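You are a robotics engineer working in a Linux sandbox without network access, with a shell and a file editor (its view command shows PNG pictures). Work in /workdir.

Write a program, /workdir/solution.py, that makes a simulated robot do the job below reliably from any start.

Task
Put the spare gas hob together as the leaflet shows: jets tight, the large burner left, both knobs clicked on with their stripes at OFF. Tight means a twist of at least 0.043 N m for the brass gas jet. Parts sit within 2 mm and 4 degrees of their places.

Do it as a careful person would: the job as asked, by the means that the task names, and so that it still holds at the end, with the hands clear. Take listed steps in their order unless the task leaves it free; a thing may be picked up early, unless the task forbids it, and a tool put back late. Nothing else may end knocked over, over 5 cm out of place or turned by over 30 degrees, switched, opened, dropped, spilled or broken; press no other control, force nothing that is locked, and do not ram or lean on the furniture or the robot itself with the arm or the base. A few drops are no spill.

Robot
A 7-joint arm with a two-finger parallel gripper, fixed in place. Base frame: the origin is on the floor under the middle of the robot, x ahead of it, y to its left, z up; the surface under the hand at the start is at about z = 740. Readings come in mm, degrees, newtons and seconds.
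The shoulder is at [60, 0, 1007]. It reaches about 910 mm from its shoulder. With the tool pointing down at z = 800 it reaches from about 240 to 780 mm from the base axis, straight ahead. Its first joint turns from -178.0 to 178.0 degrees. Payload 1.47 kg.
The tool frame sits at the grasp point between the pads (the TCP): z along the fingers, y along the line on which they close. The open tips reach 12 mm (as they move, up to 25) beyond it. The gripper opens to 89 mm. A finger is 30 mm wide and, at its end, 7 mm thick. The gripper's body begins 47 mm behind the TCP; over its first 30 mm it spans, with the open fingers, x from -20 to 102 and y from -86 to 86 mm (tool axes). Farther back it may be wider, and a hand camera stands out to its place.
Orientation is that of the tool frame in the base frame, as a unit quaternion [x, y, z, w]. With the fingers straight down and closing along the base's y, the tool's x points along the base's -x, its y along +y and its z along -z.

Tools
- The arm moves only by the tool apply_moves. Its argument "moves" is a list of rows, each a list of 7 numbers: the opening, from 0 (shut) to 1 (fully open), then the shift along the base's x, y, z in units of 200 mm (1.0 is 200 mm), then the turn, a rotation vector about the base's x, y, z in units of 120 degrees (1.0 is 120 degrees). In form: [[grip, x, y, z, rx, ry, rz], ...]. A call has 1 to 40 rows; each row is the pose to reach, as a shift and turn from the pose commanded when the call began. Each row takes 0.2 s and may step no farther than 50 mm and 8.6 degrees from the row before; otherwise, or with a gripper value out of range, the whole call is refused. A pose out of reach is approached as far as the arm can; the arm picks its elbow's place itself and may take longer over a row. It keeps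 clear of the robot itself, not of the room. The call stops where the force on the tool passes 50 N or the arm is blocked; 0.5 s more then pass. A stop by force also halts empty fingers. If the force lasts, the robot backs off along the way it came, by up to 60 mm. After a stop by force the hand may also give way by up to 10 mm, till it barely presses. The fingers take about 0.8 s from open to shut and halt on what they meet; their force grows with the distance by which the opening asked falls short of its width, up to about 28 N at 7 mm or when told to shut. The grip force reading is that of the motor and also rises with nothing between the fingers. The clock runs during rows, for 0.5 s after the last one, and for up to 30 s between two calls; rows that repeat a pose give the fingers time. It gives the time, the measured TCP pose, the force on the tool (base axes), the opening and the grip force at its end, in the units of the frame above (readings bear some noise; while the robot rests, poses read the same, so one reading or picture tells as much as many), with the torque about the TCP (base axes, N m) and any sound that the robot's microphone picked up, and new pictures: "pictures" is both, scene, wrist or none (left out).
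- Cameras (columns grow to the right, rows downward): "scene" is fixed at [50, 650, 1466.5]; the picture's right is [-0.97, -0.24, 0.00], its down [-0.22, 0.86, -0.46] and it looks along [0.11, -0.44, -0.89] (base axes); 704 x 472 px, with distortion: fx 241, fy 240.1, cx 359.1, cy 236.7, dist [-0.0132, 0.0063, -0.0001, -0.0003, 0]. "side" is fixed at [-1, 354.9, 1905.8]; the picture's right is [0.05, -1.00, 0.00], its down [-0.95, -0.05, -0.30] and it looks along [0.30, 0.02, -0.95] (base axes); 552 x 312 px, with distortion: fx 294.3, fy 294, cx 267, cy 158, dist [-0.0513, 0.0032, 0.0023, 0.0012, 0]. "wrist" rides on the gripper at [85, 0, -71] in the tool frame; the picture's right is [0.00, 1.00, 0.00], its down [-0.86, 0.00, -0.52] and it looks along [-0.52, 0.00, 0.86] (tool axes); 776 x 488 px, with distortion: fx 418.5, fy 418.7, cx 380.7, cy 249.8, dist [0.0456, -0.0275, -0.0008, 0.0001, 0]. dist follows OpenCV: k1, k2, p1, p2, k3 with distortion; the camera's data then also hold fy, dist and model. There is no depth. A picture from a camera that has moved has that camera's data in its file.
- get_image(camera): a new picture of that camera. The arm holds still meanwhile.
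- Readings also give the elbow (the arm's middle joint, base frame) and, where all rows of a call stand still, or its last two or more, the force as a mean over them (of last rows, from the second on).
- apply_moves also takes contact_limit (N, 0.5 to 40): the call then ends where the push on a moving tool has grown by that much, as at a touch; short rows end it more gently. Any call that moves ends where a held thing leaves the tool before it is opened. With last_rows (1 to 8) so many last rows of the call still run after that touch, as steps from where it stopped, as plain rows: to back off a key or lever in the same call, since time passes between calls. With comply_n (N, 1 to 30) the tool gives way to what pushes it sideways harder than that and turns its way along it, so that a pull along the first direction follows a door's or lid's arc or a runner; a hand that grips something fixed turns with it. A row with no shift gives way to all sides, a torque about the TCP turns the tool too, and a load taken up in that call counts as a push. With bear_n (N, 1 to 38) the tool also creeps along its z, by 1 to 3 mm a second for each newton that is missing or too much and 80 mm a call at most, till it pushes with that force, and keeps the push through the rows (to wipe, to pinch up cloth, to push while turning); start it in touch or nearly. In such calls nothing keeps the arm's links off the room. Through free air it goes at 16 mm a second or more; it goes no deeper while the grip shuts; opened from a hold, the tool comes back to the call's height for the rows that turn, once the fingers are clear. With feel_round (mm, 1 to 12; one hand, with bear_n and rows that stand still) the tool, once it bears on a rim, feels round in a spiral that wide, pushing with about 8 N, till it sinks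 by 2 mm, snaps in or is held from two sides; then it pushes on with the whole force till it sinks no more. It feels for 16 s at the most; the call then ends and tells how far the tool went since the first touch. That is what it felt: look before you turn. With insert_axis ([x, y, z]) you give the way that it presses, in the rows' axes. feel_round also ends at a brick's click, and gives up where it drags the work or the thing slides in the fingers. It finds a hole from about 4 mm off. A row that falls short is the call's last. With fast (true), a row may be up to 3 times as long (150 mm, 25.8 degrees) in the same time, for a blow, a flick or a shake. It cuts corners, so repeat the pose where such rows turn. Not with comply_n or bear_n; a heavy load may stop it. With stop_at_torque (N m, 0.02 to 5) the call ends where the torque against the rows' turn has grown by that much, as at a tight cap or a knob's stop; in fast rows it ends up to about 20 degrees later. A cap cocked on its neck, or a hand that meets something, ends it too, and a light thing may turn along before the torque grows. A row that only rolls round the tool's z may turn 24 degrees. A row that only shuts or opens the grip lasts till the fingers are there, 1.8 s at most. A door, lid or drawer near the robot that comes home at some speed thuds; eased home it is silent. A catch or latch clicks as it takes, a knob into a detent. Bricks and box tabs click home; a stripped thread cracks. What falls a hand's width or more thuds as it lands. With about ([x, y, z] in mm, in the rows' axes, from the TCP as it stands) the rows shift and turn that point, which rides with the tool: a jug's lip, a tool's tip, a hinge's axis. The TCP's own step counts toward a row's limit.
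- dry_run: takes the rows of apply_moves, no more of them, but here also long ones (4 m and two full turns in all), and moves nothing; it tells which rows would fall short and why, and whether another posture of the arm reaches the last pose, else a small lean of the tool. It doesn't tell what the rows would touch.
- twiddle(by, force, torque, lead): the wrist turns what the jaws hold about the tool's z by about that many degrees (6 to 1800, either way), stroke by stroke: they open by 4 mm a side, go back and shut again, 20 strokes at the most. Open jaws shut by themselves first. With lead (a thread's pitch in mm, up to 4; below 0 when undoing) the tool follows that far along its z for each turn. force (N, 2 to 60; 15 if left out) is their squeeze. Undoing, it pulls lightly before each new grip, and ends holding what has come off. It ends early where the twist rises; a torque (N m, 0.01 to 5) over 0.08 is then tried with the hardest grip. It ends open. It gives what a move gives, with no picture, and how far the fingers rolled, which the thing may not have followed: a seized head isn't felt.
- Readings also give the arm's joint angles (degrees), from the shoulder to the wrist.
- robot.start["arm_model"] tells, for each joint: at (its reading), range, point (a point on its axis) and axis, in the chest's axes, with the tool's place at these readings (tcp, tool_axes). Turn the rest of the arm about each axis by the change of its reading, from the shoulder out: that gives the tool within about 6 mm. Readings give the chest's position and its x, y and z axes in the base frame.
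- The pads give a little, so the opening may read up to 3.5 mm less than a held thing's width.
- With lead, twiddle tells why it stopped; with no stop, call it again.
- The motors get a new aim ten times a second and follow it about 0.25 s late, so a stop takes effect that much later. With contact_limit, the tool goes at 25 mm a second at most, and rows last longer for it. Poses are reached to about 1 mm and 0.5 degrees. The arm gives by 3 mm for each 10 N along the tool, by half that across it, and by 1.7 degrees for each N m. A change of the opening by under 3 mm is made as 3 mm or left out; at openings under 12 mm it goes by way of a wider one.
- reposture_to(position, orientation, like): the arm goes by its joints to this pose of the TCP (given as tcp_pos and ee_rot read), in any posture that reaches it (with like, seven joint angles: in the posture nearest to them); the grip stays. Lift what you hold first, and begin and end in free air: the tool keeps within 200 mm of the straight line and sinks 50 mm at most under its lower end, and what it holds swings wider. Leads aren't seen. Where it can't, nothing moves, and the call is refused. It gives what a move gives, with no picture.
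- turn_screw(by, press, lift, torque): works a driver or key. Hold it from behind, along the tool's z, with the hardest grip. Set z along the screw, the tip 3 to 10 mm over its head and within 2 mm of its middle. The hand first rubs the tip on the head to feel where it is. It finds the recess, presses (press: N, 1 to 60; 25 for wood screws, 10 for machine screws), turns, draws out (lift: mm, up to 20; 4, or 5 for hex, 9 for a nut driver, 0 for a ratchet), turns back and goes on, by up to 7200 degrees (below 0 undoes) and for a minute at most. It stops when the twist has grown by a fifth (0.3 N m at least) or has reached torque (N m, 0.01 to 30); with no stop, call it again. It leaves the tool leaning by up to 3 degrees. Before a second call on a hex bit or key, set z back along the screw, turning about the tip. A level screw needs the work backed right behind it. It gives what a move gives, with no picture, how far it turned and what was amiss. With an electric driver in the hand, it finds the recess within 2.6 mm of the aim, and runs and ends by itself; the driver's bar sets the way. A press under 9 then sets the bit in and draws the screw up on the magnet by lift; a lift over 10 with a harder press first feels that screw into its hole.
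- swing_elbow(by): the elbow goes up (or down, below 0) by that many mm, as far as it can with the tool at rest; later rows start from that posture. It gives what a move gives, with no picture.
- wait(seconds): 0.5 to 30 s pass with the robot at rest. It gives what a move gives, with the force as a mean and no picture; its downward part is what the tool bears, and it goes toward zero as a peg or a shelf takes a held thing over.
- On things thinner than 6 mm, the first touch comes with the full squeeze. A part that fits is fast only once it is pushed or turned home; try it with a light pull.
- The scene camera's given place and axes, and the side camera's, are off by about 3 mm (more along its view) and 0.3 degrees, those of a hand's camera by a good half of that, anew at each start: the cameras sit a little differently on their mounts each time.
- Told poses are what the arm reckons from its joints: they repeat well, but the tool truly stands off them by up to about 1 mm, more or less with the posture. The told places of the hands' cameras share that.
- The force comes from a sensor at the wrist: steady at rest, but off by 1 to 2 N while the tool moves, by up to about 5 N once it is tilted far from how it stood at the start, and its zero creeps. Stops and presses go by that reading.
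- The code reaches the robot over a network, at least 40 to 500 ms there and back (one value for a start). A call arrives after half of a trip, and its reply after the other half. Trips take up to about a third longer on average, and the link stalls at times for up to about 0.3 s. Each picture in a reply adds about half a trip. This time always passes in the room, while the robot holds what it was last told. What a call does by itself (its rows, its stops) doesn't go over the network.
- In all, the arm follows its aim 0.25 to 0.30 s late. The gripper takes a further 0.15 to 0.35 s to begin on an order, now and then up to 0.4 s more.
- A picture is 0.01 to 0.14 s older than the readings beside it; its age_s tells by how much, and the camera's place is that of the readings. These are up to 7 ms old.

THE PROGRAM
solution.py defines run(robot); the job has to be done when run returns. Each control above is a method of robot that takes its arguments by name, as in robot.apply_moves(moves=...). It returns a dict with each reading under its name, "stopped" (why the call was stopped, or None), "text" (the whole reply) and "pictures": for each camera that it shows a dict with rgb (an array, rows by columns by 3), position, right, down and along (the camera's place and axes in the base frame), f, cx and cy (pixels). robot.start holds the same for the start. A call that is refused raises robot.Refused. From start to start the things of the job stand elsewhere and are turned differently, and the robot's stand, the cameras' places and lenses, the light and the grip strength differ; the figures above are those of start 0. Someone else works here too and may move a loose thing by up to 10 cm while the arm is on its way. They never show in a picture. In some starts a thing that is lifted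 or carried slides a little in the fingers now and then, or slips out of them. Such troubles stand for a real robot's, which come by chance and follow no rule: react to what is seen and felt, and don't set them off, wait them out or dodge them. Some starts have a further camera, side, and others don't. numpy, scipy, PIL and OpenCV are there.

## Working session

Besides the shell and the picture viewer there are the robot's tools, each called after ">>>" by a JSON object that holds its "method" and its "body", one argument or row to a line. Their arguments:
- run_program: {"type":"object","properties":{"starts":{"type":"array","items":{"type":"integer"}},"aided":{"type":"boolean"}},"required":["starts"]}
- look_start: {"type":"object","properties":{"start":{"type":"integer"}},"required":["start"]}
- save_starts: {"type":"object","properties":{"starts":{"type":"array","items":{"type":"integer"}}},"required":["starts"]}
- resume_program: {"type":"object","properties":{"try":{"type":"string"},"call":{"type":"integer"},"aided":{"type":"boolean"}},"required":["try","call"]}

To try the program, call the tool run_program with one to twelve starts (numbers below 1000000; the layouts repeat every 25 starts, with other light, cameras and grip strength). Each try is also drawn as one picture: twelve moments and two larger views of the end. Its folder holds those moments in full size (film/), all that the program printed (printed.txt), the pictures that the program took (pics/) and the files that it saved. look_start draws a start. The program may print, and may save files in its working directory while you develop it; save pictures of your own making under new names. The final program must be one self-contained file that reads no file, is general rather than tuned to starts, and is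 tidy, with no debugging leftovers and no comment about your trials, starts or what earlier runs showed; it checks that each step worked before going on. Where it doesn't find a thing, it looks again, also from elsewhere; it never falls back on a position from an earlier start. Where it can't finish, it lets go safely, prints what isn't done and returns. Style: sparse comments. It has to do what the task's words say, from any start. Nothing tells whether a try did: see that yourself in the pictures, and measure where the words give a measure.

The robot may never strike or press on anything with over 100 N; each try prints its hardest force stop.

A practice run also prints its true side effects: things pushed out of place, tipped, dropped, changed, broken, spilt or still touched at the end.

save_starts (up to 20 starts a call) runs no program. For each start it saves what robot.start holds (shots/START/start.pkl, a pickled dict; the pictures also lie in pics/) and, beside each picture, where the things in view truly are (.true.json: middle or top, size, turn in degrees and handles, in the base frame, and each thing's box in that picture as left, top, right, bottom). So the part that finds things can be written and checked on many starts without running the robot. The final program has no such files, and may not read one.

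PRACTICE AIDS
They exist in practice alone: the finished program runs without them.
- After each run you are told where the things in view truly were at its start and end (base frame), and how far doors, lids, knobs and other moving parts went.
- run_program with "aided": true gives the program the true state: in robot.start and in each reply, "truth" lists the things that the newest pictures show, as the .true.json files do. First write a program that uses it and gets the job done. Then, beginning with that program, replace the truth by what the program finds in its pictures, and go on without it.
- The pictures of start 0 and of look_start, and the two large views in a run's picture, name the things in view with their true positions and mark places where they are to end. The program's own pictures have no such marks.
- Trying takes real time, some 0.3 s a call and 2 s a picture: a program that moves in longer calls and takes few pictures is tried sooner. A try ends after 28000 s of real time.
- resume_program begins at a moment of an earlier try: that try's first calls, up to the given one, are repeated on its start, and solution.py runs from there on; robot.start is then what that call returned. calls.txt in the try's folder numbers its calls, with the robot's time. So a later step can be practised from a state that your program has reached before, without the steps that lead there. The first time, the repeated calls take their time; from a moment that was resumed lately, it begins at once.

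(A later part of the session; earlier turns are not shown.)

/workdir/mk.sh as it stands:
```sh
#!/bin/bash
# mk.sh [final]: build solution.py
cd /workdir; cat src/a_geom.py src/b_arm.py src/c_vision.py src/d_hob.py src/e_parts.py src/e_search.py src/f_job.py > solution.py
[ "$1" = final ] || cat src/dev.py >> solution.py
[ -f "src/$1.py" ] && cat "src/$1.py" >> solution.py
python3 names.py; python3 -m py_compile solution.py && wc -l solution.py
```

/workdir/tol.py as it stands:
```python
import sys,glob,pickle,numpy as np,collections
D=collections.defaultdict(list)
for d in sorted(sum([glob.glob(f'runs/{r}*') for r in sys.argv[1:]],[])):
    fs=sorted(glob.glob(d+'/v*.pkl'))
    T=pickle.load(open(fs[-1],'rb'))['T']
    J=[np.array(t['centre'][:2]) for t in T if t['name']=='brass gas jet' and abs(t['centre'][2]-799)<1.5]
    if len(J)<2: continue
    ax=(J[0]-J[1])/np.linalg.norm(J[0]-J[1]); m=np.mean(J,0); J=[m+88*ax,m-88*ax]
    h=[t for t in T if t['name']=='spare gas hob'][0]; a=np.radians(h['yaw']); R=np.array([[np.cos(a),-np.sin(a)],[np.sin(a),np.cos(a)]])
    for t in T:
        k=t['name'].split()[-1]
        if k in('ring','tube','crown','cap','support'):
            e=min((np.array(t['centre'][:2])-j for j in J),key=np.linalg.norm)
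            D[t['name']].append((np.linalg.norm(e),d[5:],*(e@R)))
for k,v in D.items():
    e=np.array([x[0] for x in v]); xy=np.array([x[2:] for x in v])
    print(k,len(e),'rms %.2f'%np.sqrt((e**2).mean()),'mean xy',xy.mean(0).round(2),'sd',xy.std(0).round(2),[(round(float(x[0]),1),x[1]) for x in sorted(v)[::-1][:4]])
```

>>> {"method": "resume_program", "body": {
  "try": "033_start500",
  "call": 356,
  "aided": true
}}

```text
start 500: the program ran to its end; ended at 1066 s after 242 calls; force stops 0; side effects: none; picture: runs/046_start500/film.png
truly, at the start (base frame, mm): spare gas hob middle [446.0, 379.0, 770.0], turned -41.0 degrees; mixing tube middle [379.0, 59.0, 753.0], turned 15.0 degrees; steel drip ring middle [503.0, 19.0, 747.0], turned -51.0 degrees; large burner crown middle [747.0, -91.0, 749.0], turned -121.0 degrees; large burner cap middle [595.0, -91.0, 748.0], turned 120.0 degrees; iron pan support middle [729.0, 128.0, 768.0], turned 43.0 degrees; mixing tube middle [237.0, 305.0, 753.0], turned 19.0 degrees; steel drip ring middle [142.0, 535.0, 747.0], turned 25.0 degrees; small burner crown middle [-55.0, 605.0, 749.0], turned -161.0 degrees; small burner cap middle [84.0, 729.0, 748.0], turned 126.0 degrees; iron pan support middle [293.0, 674.0, 768.0], turned 26.0 degrees; brass gas jet middle [376.0, 163.0, 747.0], turned -146.0 degrees; black gas knob middle [419.0, 128.0, 753.0], turned -39.0 degrees; brass gas jet middle [333.0, 189.0, 747.0], turned 119.0 degrees; black gas knob middle [132.0, 337.0, 753.0], turned -11.0 degrees
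truly, at the end (base frame, mm): spare gas hob middle [446.0, 379.0, 770.0], turned -41.0 degrees; mixing tube middle [524.0, 352.0, 803.0], turned 26.0 degrees; steel drip ring middle [525.0, 352.0, 797.0], turned -15.0 degrees; large burner crown middle [392.0, 467.0, 817.0], turned -50.0 degrees; large burner cap middle [392.0, 467.0, 828.0], turned 156.0 degrees; iron pan support middle [729.0, 128.0, 768.0], turned 43.0 degrees; steel drip ring middle [391.0, 467.0, 797.0], turned -2.0 degrees; small burner crown middle [524.0, 352.0, 817.0], turned 136.0 degrees; small burner cap middle [84.0, 729.0, 748.0], turned 126.0 degrees; iron pan support middle [293.0, 674.0, 768.0], turned 26.0 degrees; black gas knob middle [419.0, 128.0, 753.0], turned -39.0 degrees; black gas knob middle [132.0, 337.0, 753.0], turned -11.0 degrees; gas hob leaflet middle [713.0, 520.0, 873.0], turned -45.0 degrees
0 off [-0.31, 0.75] 16 [('hob', 446.0, 379.0), ('crown', 391.0, 468.0), ('cap', 391.0, 468.0), ('ring', 392.0, 467.0)]
    [(0, [1.2, 0.5, 1.2], [-0.3, -0.1, -1.7]), (1, [2.3, 0.3, 1.8], [-1.1, -0.6, -1.0]), (1, [-4.1, -0.2, 1.9], [0.8, -0.1, -0.9]), (1, [1.7, 0.6, 1.6], [-0.4, 0.2, -1.5]), (0, [-1.4, 0.8, 2.3], [0.2, -0.1, -1.7]), (1, [-1.5, 2.4, 2.1], [0.0, -0.9, -1.4]), (1, [-0.8, -4.4, 2.3], [0.0, 1.1, -0.9]), (1, [-1.3, 2.4, 1.8], [-0.0, -0.7, -1.2]), (0, [-1.7, -0.9, 2.2], [-0.2, 0.2, -1.8]), (0, [-1.9, -0.7, 0.3], [-0.1, 0.2, -1.6])]
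180 off [0.48, -0.25] 19 [('hob', 446.0, 379.0), ('crown', 392.0, 467.0), ('cap', 392.0, 467.0), ('ring', 391.0, 467.0)]
    [(0, [-2.3, -2.4, 0.9], [0.6, 0.9, -2.0]), (1, [2.4, -1.7, 2.2], [-1.3, 0.3, -0.9]), (1, [-3.3, -1.8, 1.6], [0.6, 0.4, -0.3]), (1, [2.5, -1.9, 2.2], [-1.3, 0.3, -0.4]), (0, [-0.1, -2.9, 2.0], [-0.1, 0.2, -0.5]), (1, [-0.3, 2.4, 1.8], [-0.3, -0.7, -1.1]), (1, [-0.5, -4.6, 2.9], [-0.5, 1.3, -1.6]), (1, [-0.8, 2.5, 2.0], [-0.3, -0.3, -1.7]), (0, [-0.1, -0.6, 2.6], [-0.3, 0.3, -1.8]), (0, [-0.2, -0.5, 0.9], [-0.4, 0.2, -1.8])]
90 off [-0.35, 0.12] 19 [('hob', 446.0, 379.0), ('crown', 391.0, 467.0), ('cap', 391.0, 467.0), ('ring', 391.0, 467.0)]
270 off [-0.45, 0.6] 17 [('hob', 446.0, 379.0), ('crown', 391.0, 468.0), ('cap', 391.0, 467.0), ('ring', 391.0, 467.0)]
45 off [-0.17, 0.23] 16 [('hob', 446.0, 379.0), ('crown', 391.0, 468.0), ('cap', 391.0, 467.0), ('ring', 391.0, 467.0)]
225 off [0.73, -0.48] 18 [('hob', 446.0, 379.0), ('crown', 392.0, 467.0), ('cap', 392.0, 466.0), ('ring', 391.0, 467.0)]
135 off [0.57, -0.38] 18 [('hob', 446.0, 379.0), ('crown', 392.0, 467.0), ('cap', 392.0, 467.0), ('ring', 391.0, 467.0)]
315 off [0.35, -0.42] 17 [('hob', 446.0, 379.0), ('crown', 392.0, 467.0), ('cap', 392.0, 467.0), ('ring', 391.0, 467.0)]
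200 off [-0.4, 0.19] 17 [('hob', 446.0, 379.0), ('crown', 391.0, 467.0), ('cap', 391.0, 467.0), ('ring', 391.0, 467.0)]
20 off [0.68, -0.27] 16 [('hob', 446.0, 379.0), ('crown', 392.0, 467.0), ('cap', 392.0, 467.0), ('ring', 391.0, 467.0)]
160 off [0.68, -0.49] 19 [('hob', 446.0, 379.0), ('crown', 392.0, 467.0), ('cap', 392.0, 467.0), ('ring', 391.0, 467.0)]
250 off [-0.6, 0.81] 18 [('hob', 446.0, 379.0), ('crown', 391.0, 468.0), ('cap', 390.0, 468.0), ('ring', 391.0, 467.0)]
```

```bash
cd /workdir; rm -rf runs/039_* ; ./mk.sh
```

```text
1742 solution.py
```

>>> {"method": "run_program", "body": {
  "starts": [41004,42005,38001,43006,44007,40003,48023,16013,20019,13010],
  "aided": true
}}

```text
start 41004: the program ran to its end; ended at 1049 s after 547 calls; force stops 0; side effects: none; picture: runs/047_start41004/film.png
truly, at the start (base frame, mm): spare gas hob middle [449.0, 476.0, 770.0], turned -45.0 degrees; mixing tube middle [439.0, 242.0, 753.0], turned -6.0 degrees; steel drip ring middle [555.0, 162.0, 747.0], turned -40.0 degrees; large burner crown middle [723.0, 45.0, 749.0], turned -127.0 degrees; large burner cap middle [612.0, 56.0, 748.0], turned -39.0 degrees; iron pan support middle [693.0, 269.0, 768.0], turned 117.0 degrees; mixing tube middle [256.0, 447.0, 753.0], turned 45.0 degrees; steel drip ring middle [177.0, 655.0, 747.0], turned -31.0 degrees; small burner crown middle [-56.0, 711.0, 749.0], turned -87.0 degrees; small burner cap middle [91.0, 774.0, 748.0], turned -173.0 degrees; iron pan support middle [260.0, 820.0, 768.0], turned -39.0 degrees; brass gas jet middle [308.0, 335.0, 747.0], turned -144.0 degrees; black gas knob middle [402.0, 197.0, 753.0], turned 137.0 degrees; brass gas jet middle [316.0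, 392.0, 747.0], turned -161.0 degrees; black gas knob middle [197.0, 469.0, 753.0], turned 95.0 degrees
truly, at the end (base frame, mm): spare gas hob middle [449.0, 476.0, 770.0], turned -45.0 degrees; mixing tube middle [526.0, 444.0, 803.0], turned 14.0 degrees; steel drip ring middle [525.0, 444.0, 797.0], turned -14.0 degrees; large burner crown middle [400.0, 567.0, 817.0], turned -78.0 degrees; large burner cap middle [400.0, 567.0, 828.0], turned 13.0 degrees; iron pan support middle [525.0, 443.0, 818.0], turned 135.0 degrees; mixing tube middle [401.0, 567.0, 803.0], turned 43.0 degrees; steel drip ring middle [400.0, 567.0, 797.0], turned -52.0 degrees; small burner crown middle [526.0, 443.0, 817.0], turned -144.0 degrees; small burner cap middle [525.0, 443.0, 828.0], turned 143.0 degrees; iron pan support middle [401.0, 567.0, 818.0], turned -45.0 degrees; brass gas jet middle [525.0, 443.0, 799.0], turned 119.0 degrees; black gas knob middle [442.0, 359.0, 805.0], turned -45.0 degrees; brass gas jet middle [400.0, 567.0, 799.0], turned 167.0 degrees; black gas knob middle [317.0, 483.0, 805.0], turned -45.0 degrees; gas hob leaflet middle [657.0, 662.0, 873.0], turned -47.0 degrees
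stopped in row 4: the held thing left the tool; the commanded pose is now the measured one; trying again
calls 547 pictures 120 time 1048.6

start 42005: the program ran to its end; ended at 1239 s after 558 calls; force stops 0; side effects: none; picture: runs/047_start42005/film.png
truly, at the start (base frame, mm): spare gas hob middle [536.0, 422.0, 770.0], turned -43.0 degrees; mixing tube middle [423.0, 285.0, 753.0], turned -63.0 degrees; steel drip ring middle [591.0, 72.0, 747.0], turned 124.0 degrees; large burner crown middle [707.0, -45.0, 749.0], turned 173.0 degrees; large burner cap middle [722.0, 152.0, 748.0], turned 124.0 degrees; iron pan support middle [816.0, 266.0, 768.0], turned -51.0 degrees; mixing tube middle [467.0, 123.0, 753.0], turned 74.0 degrees; steel drip ring middle [169.0, 502.0, 747.0], turned 129.0 degrees; small burner crown middle [217.0, 748.0, 749.0], turned -169.0 degrees; small burner cap middle [177.0, 678.0, 748.0], turned 45.0 degrees; iron pan support middle [324.0, 642.0, 768.0], turned -45.0 degrees; brass gas jet middle [355.0, 258.0, 747.0], turned -143.0 degrees; black gas knob middle [530.0, 168.0, 753.0], turned 104.0 degrees; brass gas jet middle [415.0, 160.0, 747.0], turned -156.0 degrees; black gas knob middle [272.0, 403.0, 753.0], turned -144.0 degrees
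truly, at the end (base frame, mm): 
stopped in row 2: the held thing left the tool; the commanded pose is now the measured one; trying again
the fingers met something beside the small cap; trying again
the fingers met something beside the small cap; trying again
the fingers met something beside the small cap; trying again
the fingers met something beside the small cap; trying again
the fingers met something beside the small cap; trying again
the fingers met something beside the small cap; trying again
the fingers met something beside the small cap; trying again
stopped in row 1: the held thing left the tool; the commanded pose is now the measured one; trying again
stopped in row 1: the held thing left the tool; the commanded pose is now the measured one; trying again
the small cap would not go on
Not done: the right small cap
Not done: the left pan support
Not done: the right pan support
Not done: the left knob
Not done: the right knob
calls 558 pictures 110 time 1238.9

start 38001: the program ran to its end; ended at 1014 s after 483 calls; force stops 0; side effects: none; picture: runs/047_start38001/film.png
truly, at the start (base frame, mm): spare gas hob middle [424.0, 423.0, 770.0], turned -45.0 degrees; mixing tube middle [257.0, 330.0, 753.0], turned -179.0 degrees; steel drip ring middle [566.0, 147.0, 747.0], turned -39.0 degrees; large burner crown middle [670.0, -52.0, 749.0], turned -146.0 degrees; large burner cap middle [589.0, -1.0, 748.0], turned -32.0 degrees; iron pan support middle [752.0, 221.0, 768.0], turned -32.0 degrees; mixing tube middle [13.0, 651.0, 753.0], turned -105.0 degrees; steel drip ring middle [95.0, 584.0, 747.0], turned -45.0 degrees; small burner crown middle [-58.0, 665.0, 749.0], turned -144.0 degrees; small burner cap middle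 [25.0, 486.0, 748.0], turned -44.0 degrees; iron pan support middle [207.0, 728.0, 768.0], turned 13.0 degrees; brass gas jet middle [308.0, 304.0, 747.0], turned 24.0 degrees; black gas knob middle [370.0, 196.0, 753.0], turned 120.0 degrees; brass gas jet middle [432.0, 195.0, 747.0], turned -134.0 degrees; black gas knob middle [139.0, 406.0, 753.0], turned 143.0 degrees
truly, at the end (base frame, mm): spare gas hob middle [424.0, 423.0, 770.0], turned -45.0 degrees; mixing tube middle [500.0, 390.0, 803.0], turned 160.0 degrees; steel drip ring middle [500.0, 390.0, 797.0], turned -14.0 degrees; large burner crown middle [375.0, 514.0, 817.0], turned -79.0 degrees; large burner cap middle [375.0, 514.0, 828.0], turned 27.0 degrees; iron pan support middle [500.0, 389.0, 818.0], turned -45.0 degrees; mixing tube middle [375.0, 514.0, 803.0], turned -134.0 degrees; steel drip ring middle [375.0, 514.0, 797.0], turned -73.0 degrees; small burner crown middle [500.0, 390.0, 817.0], turned 158.0 degrees; small burner cap middle [499.0, 389.0, 828.0], turned -51.0 degrees; iron pan support middle [375.0, 514.0, 818.0], turned -45.0 degrees; black gas knob middle [416.0, 306.0, 805.0], turned -45.0 degrees; black gas knob middle [292.0, 430.0, 805.0], turned -45.0 degrees; gas hob leaflet middle [644.0, 639.0, 873.0], turned -47.0 degrees
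calls 483 pictures 106 time 1013.4

start 43006: the program ran to its end; ended at 1042 s after 598 calls; force stops 0; side effects: none; picture: runs/047_start43006/film.png
truly, at the start (base frame, mm): spare gas hob middle [507.0, 449.0, 770.0], turned -45.0 degrees; mixing tube middle [326.0, 279.0, 753.0], turned -161.0 degrees; steel drip ring middle [560.0, 88.0, 747.0], turned 135.0 degrees; large burner crown middle [596.0, 197.0, 749.0], turned 44.0 degrees; large burner cap middle [665.0, -18.0, 748.0], turned -36.0 degrees; iron pan support middle [783.0, 173.0, 768.0], turned -74.0 degrees; mixing tube middle [270.0, 445.0, 753.0], turned 68.0 degrees; steel drip ring middle [138.0, 550.0, 747.0], turned 68.0 degrees; small burner crown middle [168.0, 724.0, 749.0], turned -131.0 degrees; small burner cap middle [292.0, 592.0, 748.0], turned 70.0 degrees; iron pan support middle [348.0, 787.0, 768.0], turned -24.0 degrees; brass gas jet middle [369.0, 250.0, 747.0], turned -33.0 degrees; black gas knob middle [486.0, 158.0, 753.0], turned 142.0 degrees; brass gas jet middle [441.0, 245.0, 747.0], turned -26.0 degrees; black gas knob middle [313.0, 366.0, 753.0], turned -94.0 degrees
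truly, at the end (base frame, mm): spare gas hob middle [507.0, 448.0, 770.0], turned -45.0 degrees; mixing tube middle [583.0, 416.0, 803.0], turned -170.0 degrees; steel drip ring middle [583.0, 416.0, 797.0], turned 163.0 degrees; large burner crown middle [458.0, 540.0, 817.0], turned 77.0 degrees; large burner cap middle [458.0, 539.0, 828.0], turned 1.0 degrees; iron pan support middle [583.0, 415.0, 818.0], turned -44.0 degrees; mixing tube middle [458.0, 540.0, 803.0], turned 55.0 degrees; steel drip ring middle [458.0, 540.0, 797.0], turned 41.0 degrees; small burner crown middle [583.0, 416.0, 817.0], turned -173.0 degrees; small burner cap middle [583.0, 416.0, 828.0], turned 40.0 degrees; iron pan support middle [458.0, 540.0, 818.0], turned -45.0 degrees; brass gas jet middle [583.0, 416.0, 799.0], turned 143.0 degrees; black gas knob middle [500.0, 332.0, 805.0], turned -45.0 degrees; brass gas jet middle [458.0, 539.0, 799.0], turned 137.0 degrees; black gas knob middle [375.0, 456.0, 805.0], turned -45.0 degrees; gas hob leaflet middle [718.0, 611.0, 873.0], turned -40.0 degrees
stopped in row 4: the held thing left the tool; the commanded pose is now the measured one; trying again
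stopped in row 1: the held thing left the tool; the commanded pose is now the measured one; trying again
stopped in row 2: the held thing left the tool; the commanded pose is now the measured one; trying again
calls 598 pictures 132 time 1041.8

start 44007: the program ran to its end; ended at 928 s after 504 calls; force stops 0; side effects: none; picture: runs/047_start44007/film.png
truly, at the start (base frame, mm): spare gas hob middle [665.0, -50.0, 770.0], turned -92.0 degrees; mixing tube middle [441.0, -138.0, 753.0], turned 46.0 degrees; steel drip ring middle [450.0, -341.0, 747.0], turned 91.0 degrees; large burner crown middle [429.0, -537.0, 749.0], turned 88.0 degrees; large burner cap middle [659.0, -510.0, 748.0], turned -54.0 degrees; iron pan support middle [636.0, -345.0, 768.0], turned -97.0 degrees; mixing tube middle [430.0, -254.0, 753.0], turned 2.0 degrees; steel drip ring middle [482.0, 267.0, 747.0], turned -92.0 degrees; small burner crown middle [531.0, 468.0, 749.0], turned -64.0 degrees; small burner cap middle [453.0, 513.0, 748.0], turned 125.0 degrees; iron pan support middle [694.0, 274.0, 768.0], turned 2.0 degrees; brass gas jet middle [496.0, -137.0, 747.0], turned -27.0 degrees; black gas knob middle [492.0, -241.0, 753.0], turned 112.0 degrees; brass gas jet middle [493.0, 7.0, 747.0], turned -78.0 degrees; black gas knob middle [486.0, 88.0, 753.0], turned -134.0 degrees
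truly, at the end (base frame, mm): spare gas hob middle [665.0, -50.0, 770.0], turned -92.0 degrees; mixing tube middle [698.0, 48.0, 803.0], turned 69.0 degrees; steel drip ring middle [693.0, -128.0, 797.0], turned 121.0 degrees; large burner crown middle [697.0, 48.0, 817.0], turned 86.0 degrees; large burner cap middle [697.0, 48.0, 828.0], turned -8.0 degrees; iron pan support middle [692.0, -128.0, 818.0], turned -92.0 degrees; mixing tube middle [693.0, -128.0, 803.0], turned 1.0 degrees; steel drip ring middle [697.0, 48.0, 797.0], turned -120.0 degrees; small burner crown middle [693.0, -128.0, 817.0], turned -115.0 degrees; small burner cap middle [692.0, -128.0, 828.0], turned 72.0 degrees; iron pan support middle [698.0, 49.0, 818.0], turned -2.0 degrees; black gas knob middle [574.0, -125.0, 805.0], turned -92.0 degrees; black gas knob middle [579.0, 51.0, 805.0], turned -92.0 degrees; gas hob leaflet middle [946.0, -49.0, 873.0], turned -94.0 degrees
the large cap has slid in the fingers; trying again
the knob has slid in the fingers; trying again
calls 504 pictures 113 time 927.7

start 40003: the program ran to its end; ended at 909 s after 471 calls; force stops 0; side effects: none; picture: runs/047_start40003/film.png
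truly, at the start (base frame, mm): spare gas hob middle [723.0, 84.0, 770.0], turned -86.0 degrees; mixing tube middle [443.0, -69.0, 753.0], turned -12.0 degrees; steel drip ring middle [491.0, -257.0, 747.0], turned 131.0 degrees; large burner crown middle [781.0, -407.0, 749.0], turned -142.0 degrees; large burner cap middle [560.0, -486.0, 748.0], turned -79.0 degrees; iron pan support middle [685.0, -225.0, 768.0], turned -98.0 degrees; mixing tube middle [552.0, 120.0, 753.0], turned 37.0 degrees; steel drip ring middle [552.0, 391.0, 747.0], turned -80.0 degrees; small burner crown middle [591.0, 524.0, 749.0], turned 53.0 degrees; small burner cap middle [503.0, 547.0, 748.0], turned 23.0 degrees; iron pan support middle [736.0, 446.0, 768.0], turned 80.0 degrees; brass gas jet middle [501.0, -41.0, 747.0], turned 94.0 degrees; black gas knob middle [538.0, -95.0, 753.0], turned -77.0 degrees; brass gas jet middle [508.0, 49.0, 747.0], turned -141.0 degrees; black gas knob middle [504.0, 227.0, 753.0], turned -4.0 degrees
truly, at the end (base frame, mm): spare gas hob middle [723.0, 84.0, 770.0], turned -86.0 degrees; mixing tube middle [759.0, 10.0, 803.0], turned 72.0 degrees; steel drip ring middle [759.0, 9.0, 797.0], turned 161.0 degrees; large burner crown middle [746.0, 185.0, 817.0], turned -103.0 degrees; large burner cap middle [747.0, 185.0, 828.0], turned -35.0 degrees; iron pan support middle [759.0, 10.0, 818.0], turned -86.0 degrees; mixing tube middle [747.0, 185.0, 803.0], turned 36.0 degrees; steel drip ring middle [746.0, 185.0, 797.0], turned -132.0 degrees; small burner crown middle [760.0, 9.0, 817.0], turned 12.0 degrees; small burner cap middle [759.0, 9.0, 828.0], turned -12.0 degrees; iron pan support middle [746.0, 185.0, 818.0],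 turned 3.0 degrees; black gas knob middle [641.0, 1.0, 805.0], turned -86.0 degrees; black gas knob middle [629.0, 177.0, 805.0], turned -86.0 degrees; gas hob leaflet middle [1010.0, 53.0, 873.0], turned -92.0 degrees
calls 471 pictures 103 time 908.8

start 48023: the program ran to its end; ended at 1219 s after 616 calls; force stops 0; side effects: none; picture: runs/047_start48023/film.png
truly, at the start (base frame, mm): spare gas hob middle [522.0, -20.0, 770.0], turned -89.0 degrees; mixing tube middle [356.0, -1.0, 753.0], turned 101.0 degrees; steel drip ring middle [352.0, -348.0, 747.0], turned -81.0 degrees; large burner crown middle [515.0, -524.0, 749.0], turned -46.0 degrees; large burner cap middle [350.0, -564.0, 748.0], turned 48.0 degrees; iron pan support middle [586.0, -379.0, 768.0], turned -5.0 degrees; mixing tube middle [382.0, 376.0, 753.0], turned 58.0 degrees; steel drip ring middle [324.0, 244.0, 747.0], turned -92.0 degrees; small burner crown middle [351.0, 477.0, 749.0], turned 171.0 degrees; small burner cap middle [558.0, 443.0, 748.0], turned -42.0 degrees; iron pan support middle [519.0, 278.0, 768.0], turned -89.0 degrees; brass gas jet middle [353.0, -89.0, 747.0], turned 137.0 degrees; black gas knob middle [325.0, -176.0, 753.0], turned 150.0 degrees; brass gas jet middle [299.0, -25.0, 747.0], turned -36.0 degrees; black gas knob middle [328.0, 104.0, 753.0], turned 121.0 degrees
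truly, at the end (base frame, mm): spare gas hob middle [522.0, -20.0, 770.0], turned -89.0 degrees; mixing tube middle [554.0, -97.0, 803.0], turned 74.0 degrees; steel drip ring middle [553.0, -97.0, 797.0], turned -43.0 degrees; large burner crown middle [551.0, 79.0, 817.0], turned 16.0 degrees; large burner cap middle [550.0, 79.0, 828.0], turned 105.0 degrees; iron pan support middle [554.0, -97.0, 818.0], turned 1.0 degrees; mixing tube middle [550.0, 80.0, 803.0], turned 26.0 degrees; steel drip ring middle [549.0, 80.0, 797.0], turned -125.0 degrees; small burner crown middle [554.0, -97.0, 817.0], turned 104.0 degrees; small burner cap middle [553.0, -96.0, 828.0], turned -93.0 degrees; iron pan support middle [550.0, 80.0, 818.0], turned -89.0 degrees; brass gas jet middle [553.0, -97.0, 799.0], turned 95.0 degrees; black gas knob middle [435.0, -99.0, 805.0], turned -89.0 degrees; brass gas jet middle [550.0, 79.0, 799.0], turned 115.0 degrees; black gas knob middle [432.0, 77.0, 805.0], turned -89.0 degrees; gas hob leaflet middle [798.0, -30.0, 873.0], turned -91.0 degrees
the knob is no longer where it was; trying again
the knob is no longer where it was; trying again
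the knob is no longer where it was; trying again
calls 616 pictures 125 time 1219.0

start 16013: the program ran to its end; ended at 1275 s after 641 calls; force stops 0; side effects: none; picture: runs/047_start16013/film.png
truly, at the start (base frame, mm): spare gas hob middle [652.0, 7.0, 770.0], turned -90.0 degrees; mixing tube middle [476.0, 76.0, 753.0], turned 67.0 degrees; steel drip ring middle [525.0, -283.0, 747.0], turned 113.0 degrees; large burner crown middle [722.0, -491.0, 749.0], turned 73.0 degrees; large burner cap middle [509.0, -418.0, 748.0], turned -29.0 degrees; iron pan support middle [724.0, -311.0, 768.0], turned -177.0 degrees; mixing tube middle [497.0, -27.0, 753.0], turned -49.0 degrees; steel drip ring middle [452.0, 310.0, 747.0], turned 161.0 degrees; small burner crown middle [688.0, 256.0, 749.0], turned -90.0 degrees; small burner cap middle [566.0, 282.0, 748.0], turned 171.0 degrees; iron pan support middle [797.0, 427.0, 768.0], turned 29.0 degrees; brass gas jet middle [426.0, 121.0, 747.0], turned 172.0 degrees; black gas knob middle [490.0, -97.0, 753.0], turned 12.0 degrees; brass gas jet middle [491.0, 189.0, 747.0], turned -176.0 degrees; black gas knob middle [423.0, 196.0, 753.0], turned -125.0 degrees
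truly, at the end (base frame, mm): spare gas hob middle [652.0, 7.0, 770.0], turned -90.0 degrees; mixing tube middle [683.0, 106.0, 803.0], turned 79.0 degrees; steel drip ring middle [682.0, -70.0, 797.0], turned 136.0 degrees; large burner crown middle [683.0, 106.0, 817.0], turned 119.0 degrees; large burner cap middle [682.0, 106.0, 828.0], turned 24.0 degrees; iron pan support middle [682.0, -70.0, 818.0], turned 180.0 degrees; mixing tube middle [683.0, -70.0, 803.0], turned -54.0 degrees; steel drip ring middle [682.0, 107.0, 797.0], turned 138.0 degrees; small burner crown middle [682.0, -70.0, 817.0], turned -174.0 degrees; small burner cap middle [682.0, -69.0, 828.0], turned 153.0 degrees; iron pan support middle [682.0, 106.0, 818.0], turned 0.0 degrees; brass gas jet middle [682.0, -70.0, 799.0], turned 71.0 degrees; black gas knob middle [564.0, -70.0, 805.0], turned -90.0 degrees; brass gas jet middle [682.0, 106.0, 799.0], turned 90.0 degrees; black gas knob middle [564.0, 106.0, 805.0], turned -90.0 degrees; gas hob leaflet middle [952.0, 95.0, 873.0], turned -90.0 degrees
the drip ring has slid in the fingers; trying again
stopped in row 1: the held thing left the tool; the commanded pose is now the measured one; trying again
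the small crown is no longer where it was; trying again
the small cap does not find its seat; trying again
the knob has slid in the fingers; trying again
calls 641 pictures 141 time 1275.0

start 20019: the program ran to its end; ended at 1025 s after 539 calls; force stops 0; side effects: none; picture: runs/047_start20019/film.png
truly, at the start (base frame, mm): spare gas hob middle [443.0, 421.0, 770.0], turned -49.0 degrees; mixing tube middle [347.0, 215.0, 753.0], turned -156.0 degrees; steel drip ring middle [503.0, 90.0, 747.0], turned 134.0 degrees; large burner crown middle [807.0, -22.0, 749.0], turned -166.0 degrees; large burner cap middle [647.0, 24.0, 748.0], turned 120.0 degrees; iron pan support middle [758.0, 138.0, 768.0], turned 41.0 degrees; mixing tube middle [246.0, 300.0, 753.0], turned 110.0 degrees; steel drip ring middle [96.0, 497.0, 747.0], turned -45.0 degrees; small burner crown middle [29.0, 625.0, 749.0], turned -173.0 degrees; small burner cap middle [47.0, 756.0, 748.0], turned -54.0 degrees; iron pan support middle [242.0, 667.0, 768.0], turned -19.0 degrees; brass gas jet middle [383.0, 112.0, 747.0], turned -15.0 degrees; black gas knob middle [393.0, 178.0, 753.0], turned -10.0 degrees; brass gas jet middle [306.0, 321.0, 747.0], turned 98.0 degrees; black gas knob middle [196.0, 382.0, 753.0], turned 1.0 degrees
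truly, at the end (base frame, mm): spare gas hob middle [444.0, 421.0, 770.0], turned -49.0 degrees; mixing tube middle [517.0, 383.0, 803.0], turned -154.0 degrees; steel drip ring middle [517.0, 382.0, 797.0], turned 164.0 degrees; large burner crown middle [401.0, 515.0, 817.0], turned -117.0 degrees; large burner cap middle [401.0, 515.0, 828.0], turned 175.0 degrees; iron pan support middle [518.0, 382.0, 818.0], turned 41.0 degrees; mixing tube middle [402.0, 515.0, 803.0], turned 106.0 degrees; steel drip ring middle [402.0, 515.0, 797.0], turned -75.0 degrees; small burner crown middle [517.0, 382.0, 817.0], turned 134.0 degrees; small burner cap middle [517.0, 382.0, 828.0], turned -105.0 degrees; iron pan support middle [402.0, 515.0, 818.0], turned -49.0 degrees; brass gas jet middle [517.0, 382.0, 799.0], turned 120.0 degrees; black gas knob middle [428.0, 305.0, 805.0], turned -49.0 degrees; brass gas jet middle [401.0, 515.0, 799.0], turned 156.0 degrees; black gas knob middle [312.0, 437.0, 805.0], turned -49.0 degrees; gas hob leaflet middle [702.0, 584.0, 873.0], turned -43.0 degrees
stopped in row 1: the held thing left the tool; the commanded pose is now the measured one; trying again
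calls 539 pictures 116 time 1024.7

start 13010: the program ran to its end; ended at 1705 s after 802 calls; force stops 0; side effects: none; picture: runs/047_start13010/film.png
truly, at the start (base frame, mm): spare gas hob middle [479.0, -387.0, 770.0], turned -135.0 degrees; mixing tube middle [258.0, -543.0, 753.0], turned -123.0 degrees; steel drip ring middle [143.0, -453.0, 747.0], turned 111.0 degrees; large burner crown middle [179.0, -781.0, 749.0], turned 135.0 degrees; large burner cap middle [15.0, -619.0, 748.0], turned 61.0 degrees; iron pan support middle [312.0, -696.0, 768.0], turned -32.0 degrees; mixing tube middle [705.0, -254.0, 753.0], turned -5.0 degrees; steel drip ring middle [552.0, -58.0, 747.0], turned -135.0 degrees; small burner crown middle [637.0, 13.0, 749.0], turned -168.0 degrees; small burner cap middle [696.0, 125.0, 748.0], turned 150.0 degrees; iron pan support middle [792.0, -118.0, 768.0], turned -17.0 degrees; brass gas jet middle [225.0, -279.0, 747.0], turned 1.0 degrees; black gas knob middle [266.0, -359.0, 753.0], turned -158.0 degrees; brass gas jet middle [315.0, -295.0, 747.0], turned -63.0 degrees; black gas knob middle [343.0, -230.0, 753.0], turned 41.0 degrees
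truly, at the end (base frame, mm): 
the small crown does not sit right
the fingers did not get the small crown; trying again
the fingers did not get the small crown; trying again
the fingers did not get the small crown; trying again
the fingers did not get the small crown; trying again
the fingers did not get the small crown; trying again
the fingers did not get the small crown; trying again
the fingers did not get the small crown; trying again
the fingers met something beside the small crown; trying again
the fingers met something beside the small crown; trying again
the small crown would not go on
Not done: the right small crown
Not done: the right small cap
Not done: the left pan support
Not done: the right pan support
Not done: the left knob
Not done: the right knob
calls 802 pictures 167 time 1705.1
```

```bash
cd /workdir; cat ctx.sh; grep -n "DONE\|!!\|##" runs/047_start42005/log.txt | sed -n '/DONE large cap/,$p' | grep -v "track_hob\|still_there" | cut -c1-220 | head -70
```

```text
#!/bin/bash
# ctx.sh RUN FROM TO : log between two call numbers
awk -v a=$2 -v b=$3 '$1+0>0{last=$1} last>=a && last<=b' runs/$1/log.txt | sed -E 's/ q \[[^]]*\]//; s/Mz \S+ //' | cut -c1-${4:-170}
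425:## advance DONE large cap -1 setbacks 0 t 678.5 cpu 31
430:## sits_right large cap -1 True share 1.00 off 0.6 err [-0.9, 0.3, -0.5] true tilt 0 yaw 161.0 mine 47.0
431:## sits_right small crown 1 True share 0.98 off 0.3 err [-0.3, 0.2, 0.0] true tilt 0 yaw 148.0 mine 47.0
435:## examine small cap at [-428.0, -88.0, -50.0] -> [-425.2, -87.8, -42.5] tilt 0 err [-0.4, 0.1, -0.5] true tilt 0 yaw 45.0 mine 0.0
436:## choose_grasp ready True w 44 twist 0 pitch 0 roll 0 slack 36 intr 0
447:!! advance stopped in row 2: the held thing left the tool; the commanded pose is now the measured one
468:## look_round half 99 [-392.0, -38.0, -42.0] tilt 174 | [-392.0, -38.0, -42.0] tilt 174 | [-392.0, -38.0, -42.0] tilt 174 cpu 36
485:## look_round half 15 [-392.0, -38.0, -42.0] tilt 179 | [-392.0, -38.0, -42.0] tilt 179 | [-392.0, -38.0, -41.0] tilt 177 cpu 38
486:## examine_fallen small cap at [-426.0, -88.0, -50.0] -> [-391.9, -37.9, -43.0] tilt 180 err [0.1, -0.0, -1.0] true tilt 180 yaw 161.0 mine 0.0
487:## choose_grasp ready False w 44 twist 75 pitch -0 roll 0 slack 11 intr 0
493:!! advance the fingers met something beside the small cap
514:## look_round half 99 [-392.0, -38.0, -42.0] tilt 179 | [-392.0, -38.0, -42.0] tilt 179 | [-392.0, -38.0, -42.0] tilt 179 cpu 43
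515:## examine_fallen small cap at [-392.0, -38.0, -50.0] -> [-392.0, -37.7, -43.0] tilt 180 err [0.3, 0.2, -1.0] true tilt 180 yaw 161.0 mine -150.3
516:## choose_grasp ready False w 44 twist 69 pitch -0 roll 0 slack 12 intr 0
522:!! advance the fingers met something beside the small cap
544:## look_round half 99 [-392.0, -38.0, -43.0] tilt 178 | [-392.0, -38.0, -43.0] tilt 178 | [-392.0, -38.0, -43.0] tilt 178 cpu 48
545:## examine_fallen small cap at [-392.0, -38.0, -50.0] -> [-391.9, -37.7, -43.0] tilt 180 err [0.4, 0.2, -1.0] true tilt 180 yaw 161.0 mine -60.0
546:## choose_grasp ready False w 44 twist -69 pitch -0 roll 0 slack 11 intr 0
552:!! advance the fingers met something beside the small cap
573:## look_round half 99 [-392.0, -38.0, -43.0] tilt 178 | [-392.0, -38.0, -43.0] tilt 178 | [-392.0, -38.0, -43.0] tilt 178 cpu 52
574:## examine_fallen small cap at [-392.0, -38.0, -50.0] -> [-392.0, -37.6, -43.0] tilt 180 err [0.2, 0.2, -1.0] true tilt 180 yaw 161.0 mine -59.9
575:## choose_grasp ready False w 44 twist 70 pitch -0 roll -0 slack 12 intr 0
581:!! advance the fingers met something beside the small cap
602:## look_round half 99 [-392.0, -38.0, -42.0] tilt 179 | [-392.0, -38.0, -42.0] tilt 179 | [-392.0, -38.0, -42.0] tilt 179 cpu 57
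603:## examine_fallen small cap at [-392.0, -38.0, -50.0] -> [-391.9, -37.7, -43.0] tilt 180 err [0.3, 0.1, -1.0] true tilt 180 yaw 161.0 mine 90.4
604:## choose_grasp ready False w 44 twist -49 pitch 0 roll -0 slack 11 intr 0
610:!! advance the fingers met something beside the small cap
631:## look_round half 99 [-392.0, -37.0, -43.0] tilt 178 | [-392.0, -37.0, -43.0] tilt 179 | [-392.0, -37.0, -43.0] tilt 179 cpu 61
632:## examine_fallen small cap at [-392.0, -38.0, -50.0] -> [-392.1, -37.4, -43.0] tilt 180 err [0.3, 0.4, -1.0] true tilt 180 yaw 161.0 mine -0.0
633:## choose_grasp ready False w 44 twist -64 pitch 0 roll -0 slack 12 intr 0
639:!! advance the fingers met something beside the small cap
660:## look_round half 99 [-392.0, -38.0, -42.0] tilt 178 | [-392.0, -38.0, -42.0] tilt 178 | [-392.0, -38.0, -42.0] tilt 178 cpu 65
661:## examine_fallen small cap at [-392.0, -37.0, -50.0] -> [-391.8, -37.6, -43.0] tilt 180 err [0.3, 0.1, -1.0] true tilt 180 yaw 161.0 mine -30.4
662:## choose_grasp ready False w 44 twist -60 pitch -0 roll 0 slack 11 intr 0
668:!! advance the fingers met something beside the small cap
689:## look_round half 99 [-392.0, -38.0, -43.0] tilt 179 | [-392.0, -38.0, -43.0] tilt 179 | [-392.0, -38.0, -43.0] tilt 179 cpu 70
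690:## examine_fallen small cap at [-392.0, -38.0, -50.0] -> [-392.1, -37.6, -43.0] tilt 180 err [0.1, 0.3, -1.0] true tilt 180 yaw 161.0 mine -0.0
691:## choose_grasp ready False w 44 twist -114 pitch 0 roll -0 slack 11 intr 0
698:## resting_hand at [0.0, -112.0, 0.0] head -119 pitch -0 tilt 180
700:!! advance stopped in row 1: the held thing left the tool; the commanded pose is now the measured one
702:!! clear_hand stopped in row 1: the held thing left the tool; the commanded pose is now the measured one
```

```bash
cd /workdir && grep -n "DONE\|!!\|##" runs/047_start13010/log.txt | sed -n '/DONE large crown/,$p' | grep -v "track_hob\|still_there" | cut -c1-220 | head -60; sed -n 60,89p src/dev.py
```

```text
355:## advance DONE large crown -1 setbacks 0 t 633.2 cpu 27
360:## sits_right large crown -1 True share 0.97 off 0.3 err [-0.1, 0.3, 0.0] true tilt 0 yaw -177.0 mine -45.6
361:## sits_right drip ring 1 True share 0.91 off 1.7 err [2.2, 1.1, 0.5] true tilt 0 yaw 140.0 mine -45.6
362:## sits_right mixing tube 1 True share 0.95 off 0.6 err [1.2, 1.1, 0.0] true tilt 0 yaw -40.0 mine -45.6
366:## examine small crown at [-383.0, -207.0, -50.0] -> [-382.4, -205.6, -41.0] tilt 0 err [0.3, 1.3, 0.0] true tilt 0 yaw -168.0 mine 0.0
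367:## choose_grasp ready True w 42 twist 0 pitch 0 roll 0 slack 146 intr 0
380:## in_hand small crown shift 0.0 share 0.92 TRUE shift [-0.6, 0.6, 0.3] tilt 0
381:## in_hand small crown shift 0.0 share 0.95 TRUE shift [-0.5, 1.4, -0.2] tilt 0
384:## lower_home short 0.2
386:## advance DONE small crown 1 setbacks 0 t 667.4 cpu 29
391:## sits_right small crown 1 True share 0.96 off 0.2 err [0.3, 0.1, 0.0] true tilt 0 yaw 141.0 mine -45.6
392:## sits_right large crown -1 True share 0.98 off 0.3 err [-0.1, 0.3, 0.0] true tilt 0 yaw -177.0 mine -45.6
396:## examine large cap at [502.0, -189.0, -50.0] -> [504.5, -188.2, -42.5] tilt 0 err [1.1, -0.1, -0.5] true tilt 0 yaw 61.0 mine 0.0
397:## choose_grasp ready True w 60 twist 0 pitch 0 roll 0 slack 103 intr 0
410:## hob_unmoved False 0
416:## in_hand large cap shift 1.5 share 0.73 TRUE shift [0.0, 0.2, -0.4] tilt 0
417:## in_hand large cap shift 1.2 share 0.80 TRUE shift [-0.0, -0.5, 0.9] tilt 0
420:## lower_home short 0.9
432:## advance DONE large cap -1 setbacks 0 t 732.3 cpu 31
437:## sits_right large cap -1 True share 0.95 off 0.6 
438:## sits_right small crown 1 False share 0.20 off 1.3 
442:## sits_right small crown 1 False share 0.20 off 1.9 
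446:## sits_right small crown 1 False share 0.16 off 0.8 
461:## look_round half 99 [66.0, 13.0, 25.0] tilt 88 | [58.0, 10.0, 17.0] tilt 79 | [60.0, 16.0, 17.0] tilt 94 cpu 37
462:## examine_fallen small crown at [88.0, 0.0, 0.0] -> [65.8, 13.2, 24.7] tilt 88 
463:## choose_grasp ready False w 42 twist -16 pitch 30 roll 15 slack 206 intr 0
470:!! advance the fingers did not get the small crown
488:## look_round half 99 [73.0, 13.0, 34.0] tilt 86 | [63.0, 10.0, 20.0] tilt 80 cpu 48
489:## examine_fallen small crown at [66.0, 13.0, 0.0] -> [72.7, 13.3, 34.5] tilt 86 
490:## choose_grasp ready False w 42 twist -15 pitch 0 roll 0 slack 108 intr 0
496:!! advance the fingers did not get the small crown
515:## look_round half 99 [64.0, 12.0, 22.0] tilt 88 | [63.0, 9.0, 19.0] tilt 100 | [64.0, 11.0, 18.0] tilt 68 cpu 55
516:## examine_fallen small crown at [73.0, 13.0, 0.0] -> [64.1, 12.3, 22.0] tilt 88 
517:## choose_grasp ready False w 42 twist -16 pitch 0 roll 0 slack 99 intr 3
523:!! advance the fingers did not get the small crown
542:## look_round half 99  cpu 65
547:## examine small crown at [64.0, 12.0, 0.0] -> None
548:## examine_fallen small crown at [64.0, 12.0, 0.0] -> None
563:## look_round half 99 [72.0, 7.0, 20.0] tilt 79 cpu 71
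576:## look_round half 15 [63.0, 9.0, 19.0] tilt 80 cpu 73
577:## examine_fallen small crown at [88.0, -40.0, 0.0] -> [62.6, 8.6, 19.3] tilt 80 
578:## choose_grasp ready False w 42 twist -17 pitch 0 roll 0 slack 99 intr 3
584:!! advance the fingers did not get the small crown
603:## look_round half 99 [71.0, 11.0, 36.0] tilt 87 | [63.0, 11.0, 18.0] tilt 69 | [61.0, 9.0, 21.0] tilt 79 cpu 83
604:## examine_fallen small crown at [63.0, 9.0, 0.0] -> [71.1, 11.5, 36.2] tilt 87 
605:## choose_grasp ready False w 42 twist -16 pitch 0 roll 0 slack 110 intr 0
611:!! advance the fingers did not get the small crown
630:## look_round half 99 [72.0, 6.0, 24.0] tilt 82 cpu 89
631:## examine_fallen small crown at [71.0, 11.0, 0.0] -> [72.2, 6.4, 24.2] tilt 82 
632:## choose_grasp ready False w 42 twist -9 pitch 20 roll 15 slack 175 intr 0
638:!! advance the fingers did not get the small crown
657:## look_round half 99 [71.0, 8.0, 26.0] tilt 70 | [73.0, 6.0, 22.0] tilt 81 | [61.0, 5.0, 18.0] tilt 81 cpu 97
658:## examine_fallen small crown at [72.0, 6.0, 0.0] -> [71.3, 8.3, 25.9] tilt 70 
659:## choose_grasp ready False w 42 twist 2 pitch 0 roll 14 slack 111 intr 0
665:!! advance the fingers did not get the small crown
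684:## look_round half 99  cpu 105
689:## examine small crown at [71.0, 8.0, 0.0] -> None
690:## examine_fallen small crown at [71.0, 8.0, 0.0] -> None
705:## look_round half 99  cpu 110
710:## examine small crown at [88.0, -40.0, 0.0] -> None
_hook('hob_unmoved', lambda j, o, v: None if o else f'{o} {len(read_words(v, j.hob))}')
def _found(j, o, part, p, *a, **k):
    return f'{part.name} at {_r(j.in_hob_frame(p), 0)} -> ' + ('None' if not o else f'{_r(j.in_hob_frame(middle_of(part, o[0])))} tilt {tilt_of(o[0]):.0f} {_vs(part, o[0])}')
_hook('examine', _found); _hook('examine_fallen', _found)
_hook('look_round', lambda j, o, part, p, half: f'half {half} ' + ' | '.join(f'{_r(j.in_hob_frame(middle_of(part, q)), 0)} tilt {tilt_of(q):.0f}' for q in o[0][:3]) + f' cpu {_time.process_time():.0f}')
_hook('choose_grasp', lambda j, o, part, *a: f'ready {o.ready} w {o.width:.0f} twist {wrap(heading_of(o.hand.R) - azimuth(o.hand.p)):.0f} pitch {pitch_of(o.hand.R):.0f} roll {np.degrees(np.arcsin(o.hand.R[2, 1])):.0f} slack {slack(*o.hand):.0f} intr {j.intrusion(o.hand, o.width + 12):.0f}')
_hook('resting_hand', lambda j, o, place, *a: f'at {_r(j.in_hob_frame(place), 0)} head {wrap(heading_of(o.R) - j.back):.0f} pitch {pitch_of(o.R):.0f} tilt {tilt_of(j.held_at(o)):.0f}')
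def _inhand(j, o, v):
    x, share = o; p, R = v.hand; h = j.held; t = _true(h.part, p, getattr(v, 'T', None))
    s = f'{h.part.name} shift {x - h.p[0]:.1f} share {share:.2f}'
    if t: s += f" TRUE shift {_r(R.T @ (t['centre'] - p) - h.p - h.R[:, 2] * h.part.height / 2)} tilt {t['tilt']}"
    return s
_hook('in_hand', _inhand)
_hook('lower_home', lambda j, o, *a: f'short {o:.1f}')
def _sits(j, o, v, part, side):
    pl = j.place_of(part, side); t = _true(part, pl.p + UP * part.height / 2)
    q, share = fit_outline([v], part.outline, pl, on_level(part))
    return f"{part.name} {side} {o} share {share:.2f} off {norm(q.p - pl.p):.1f} " + ('' if not t else f"{_vs(part, pl)}")
_hook('sits_right', _sits)
_hook('advance', lambda j, o, part, side: f"DONE {part.name} {side} setbacks {j.setbacks} t {_S['t']} cpu {_time.process_time():.0f}" if o else None)
_init = Job.__init__
def _new(self, robot): _S['job'] = self; _init(self, robot)
Job.__init__ = _new
_run = run
def run(robot):
    _run(Proxy(robot)); print('calls', _S['n'], 'pictures', _S['pic'], 'time', _S['t'])
_snap = Job.snap
def _snap2(self):
    v = _snap(self); v.T = _S['T']; return v
Job.snap = _snap2
```

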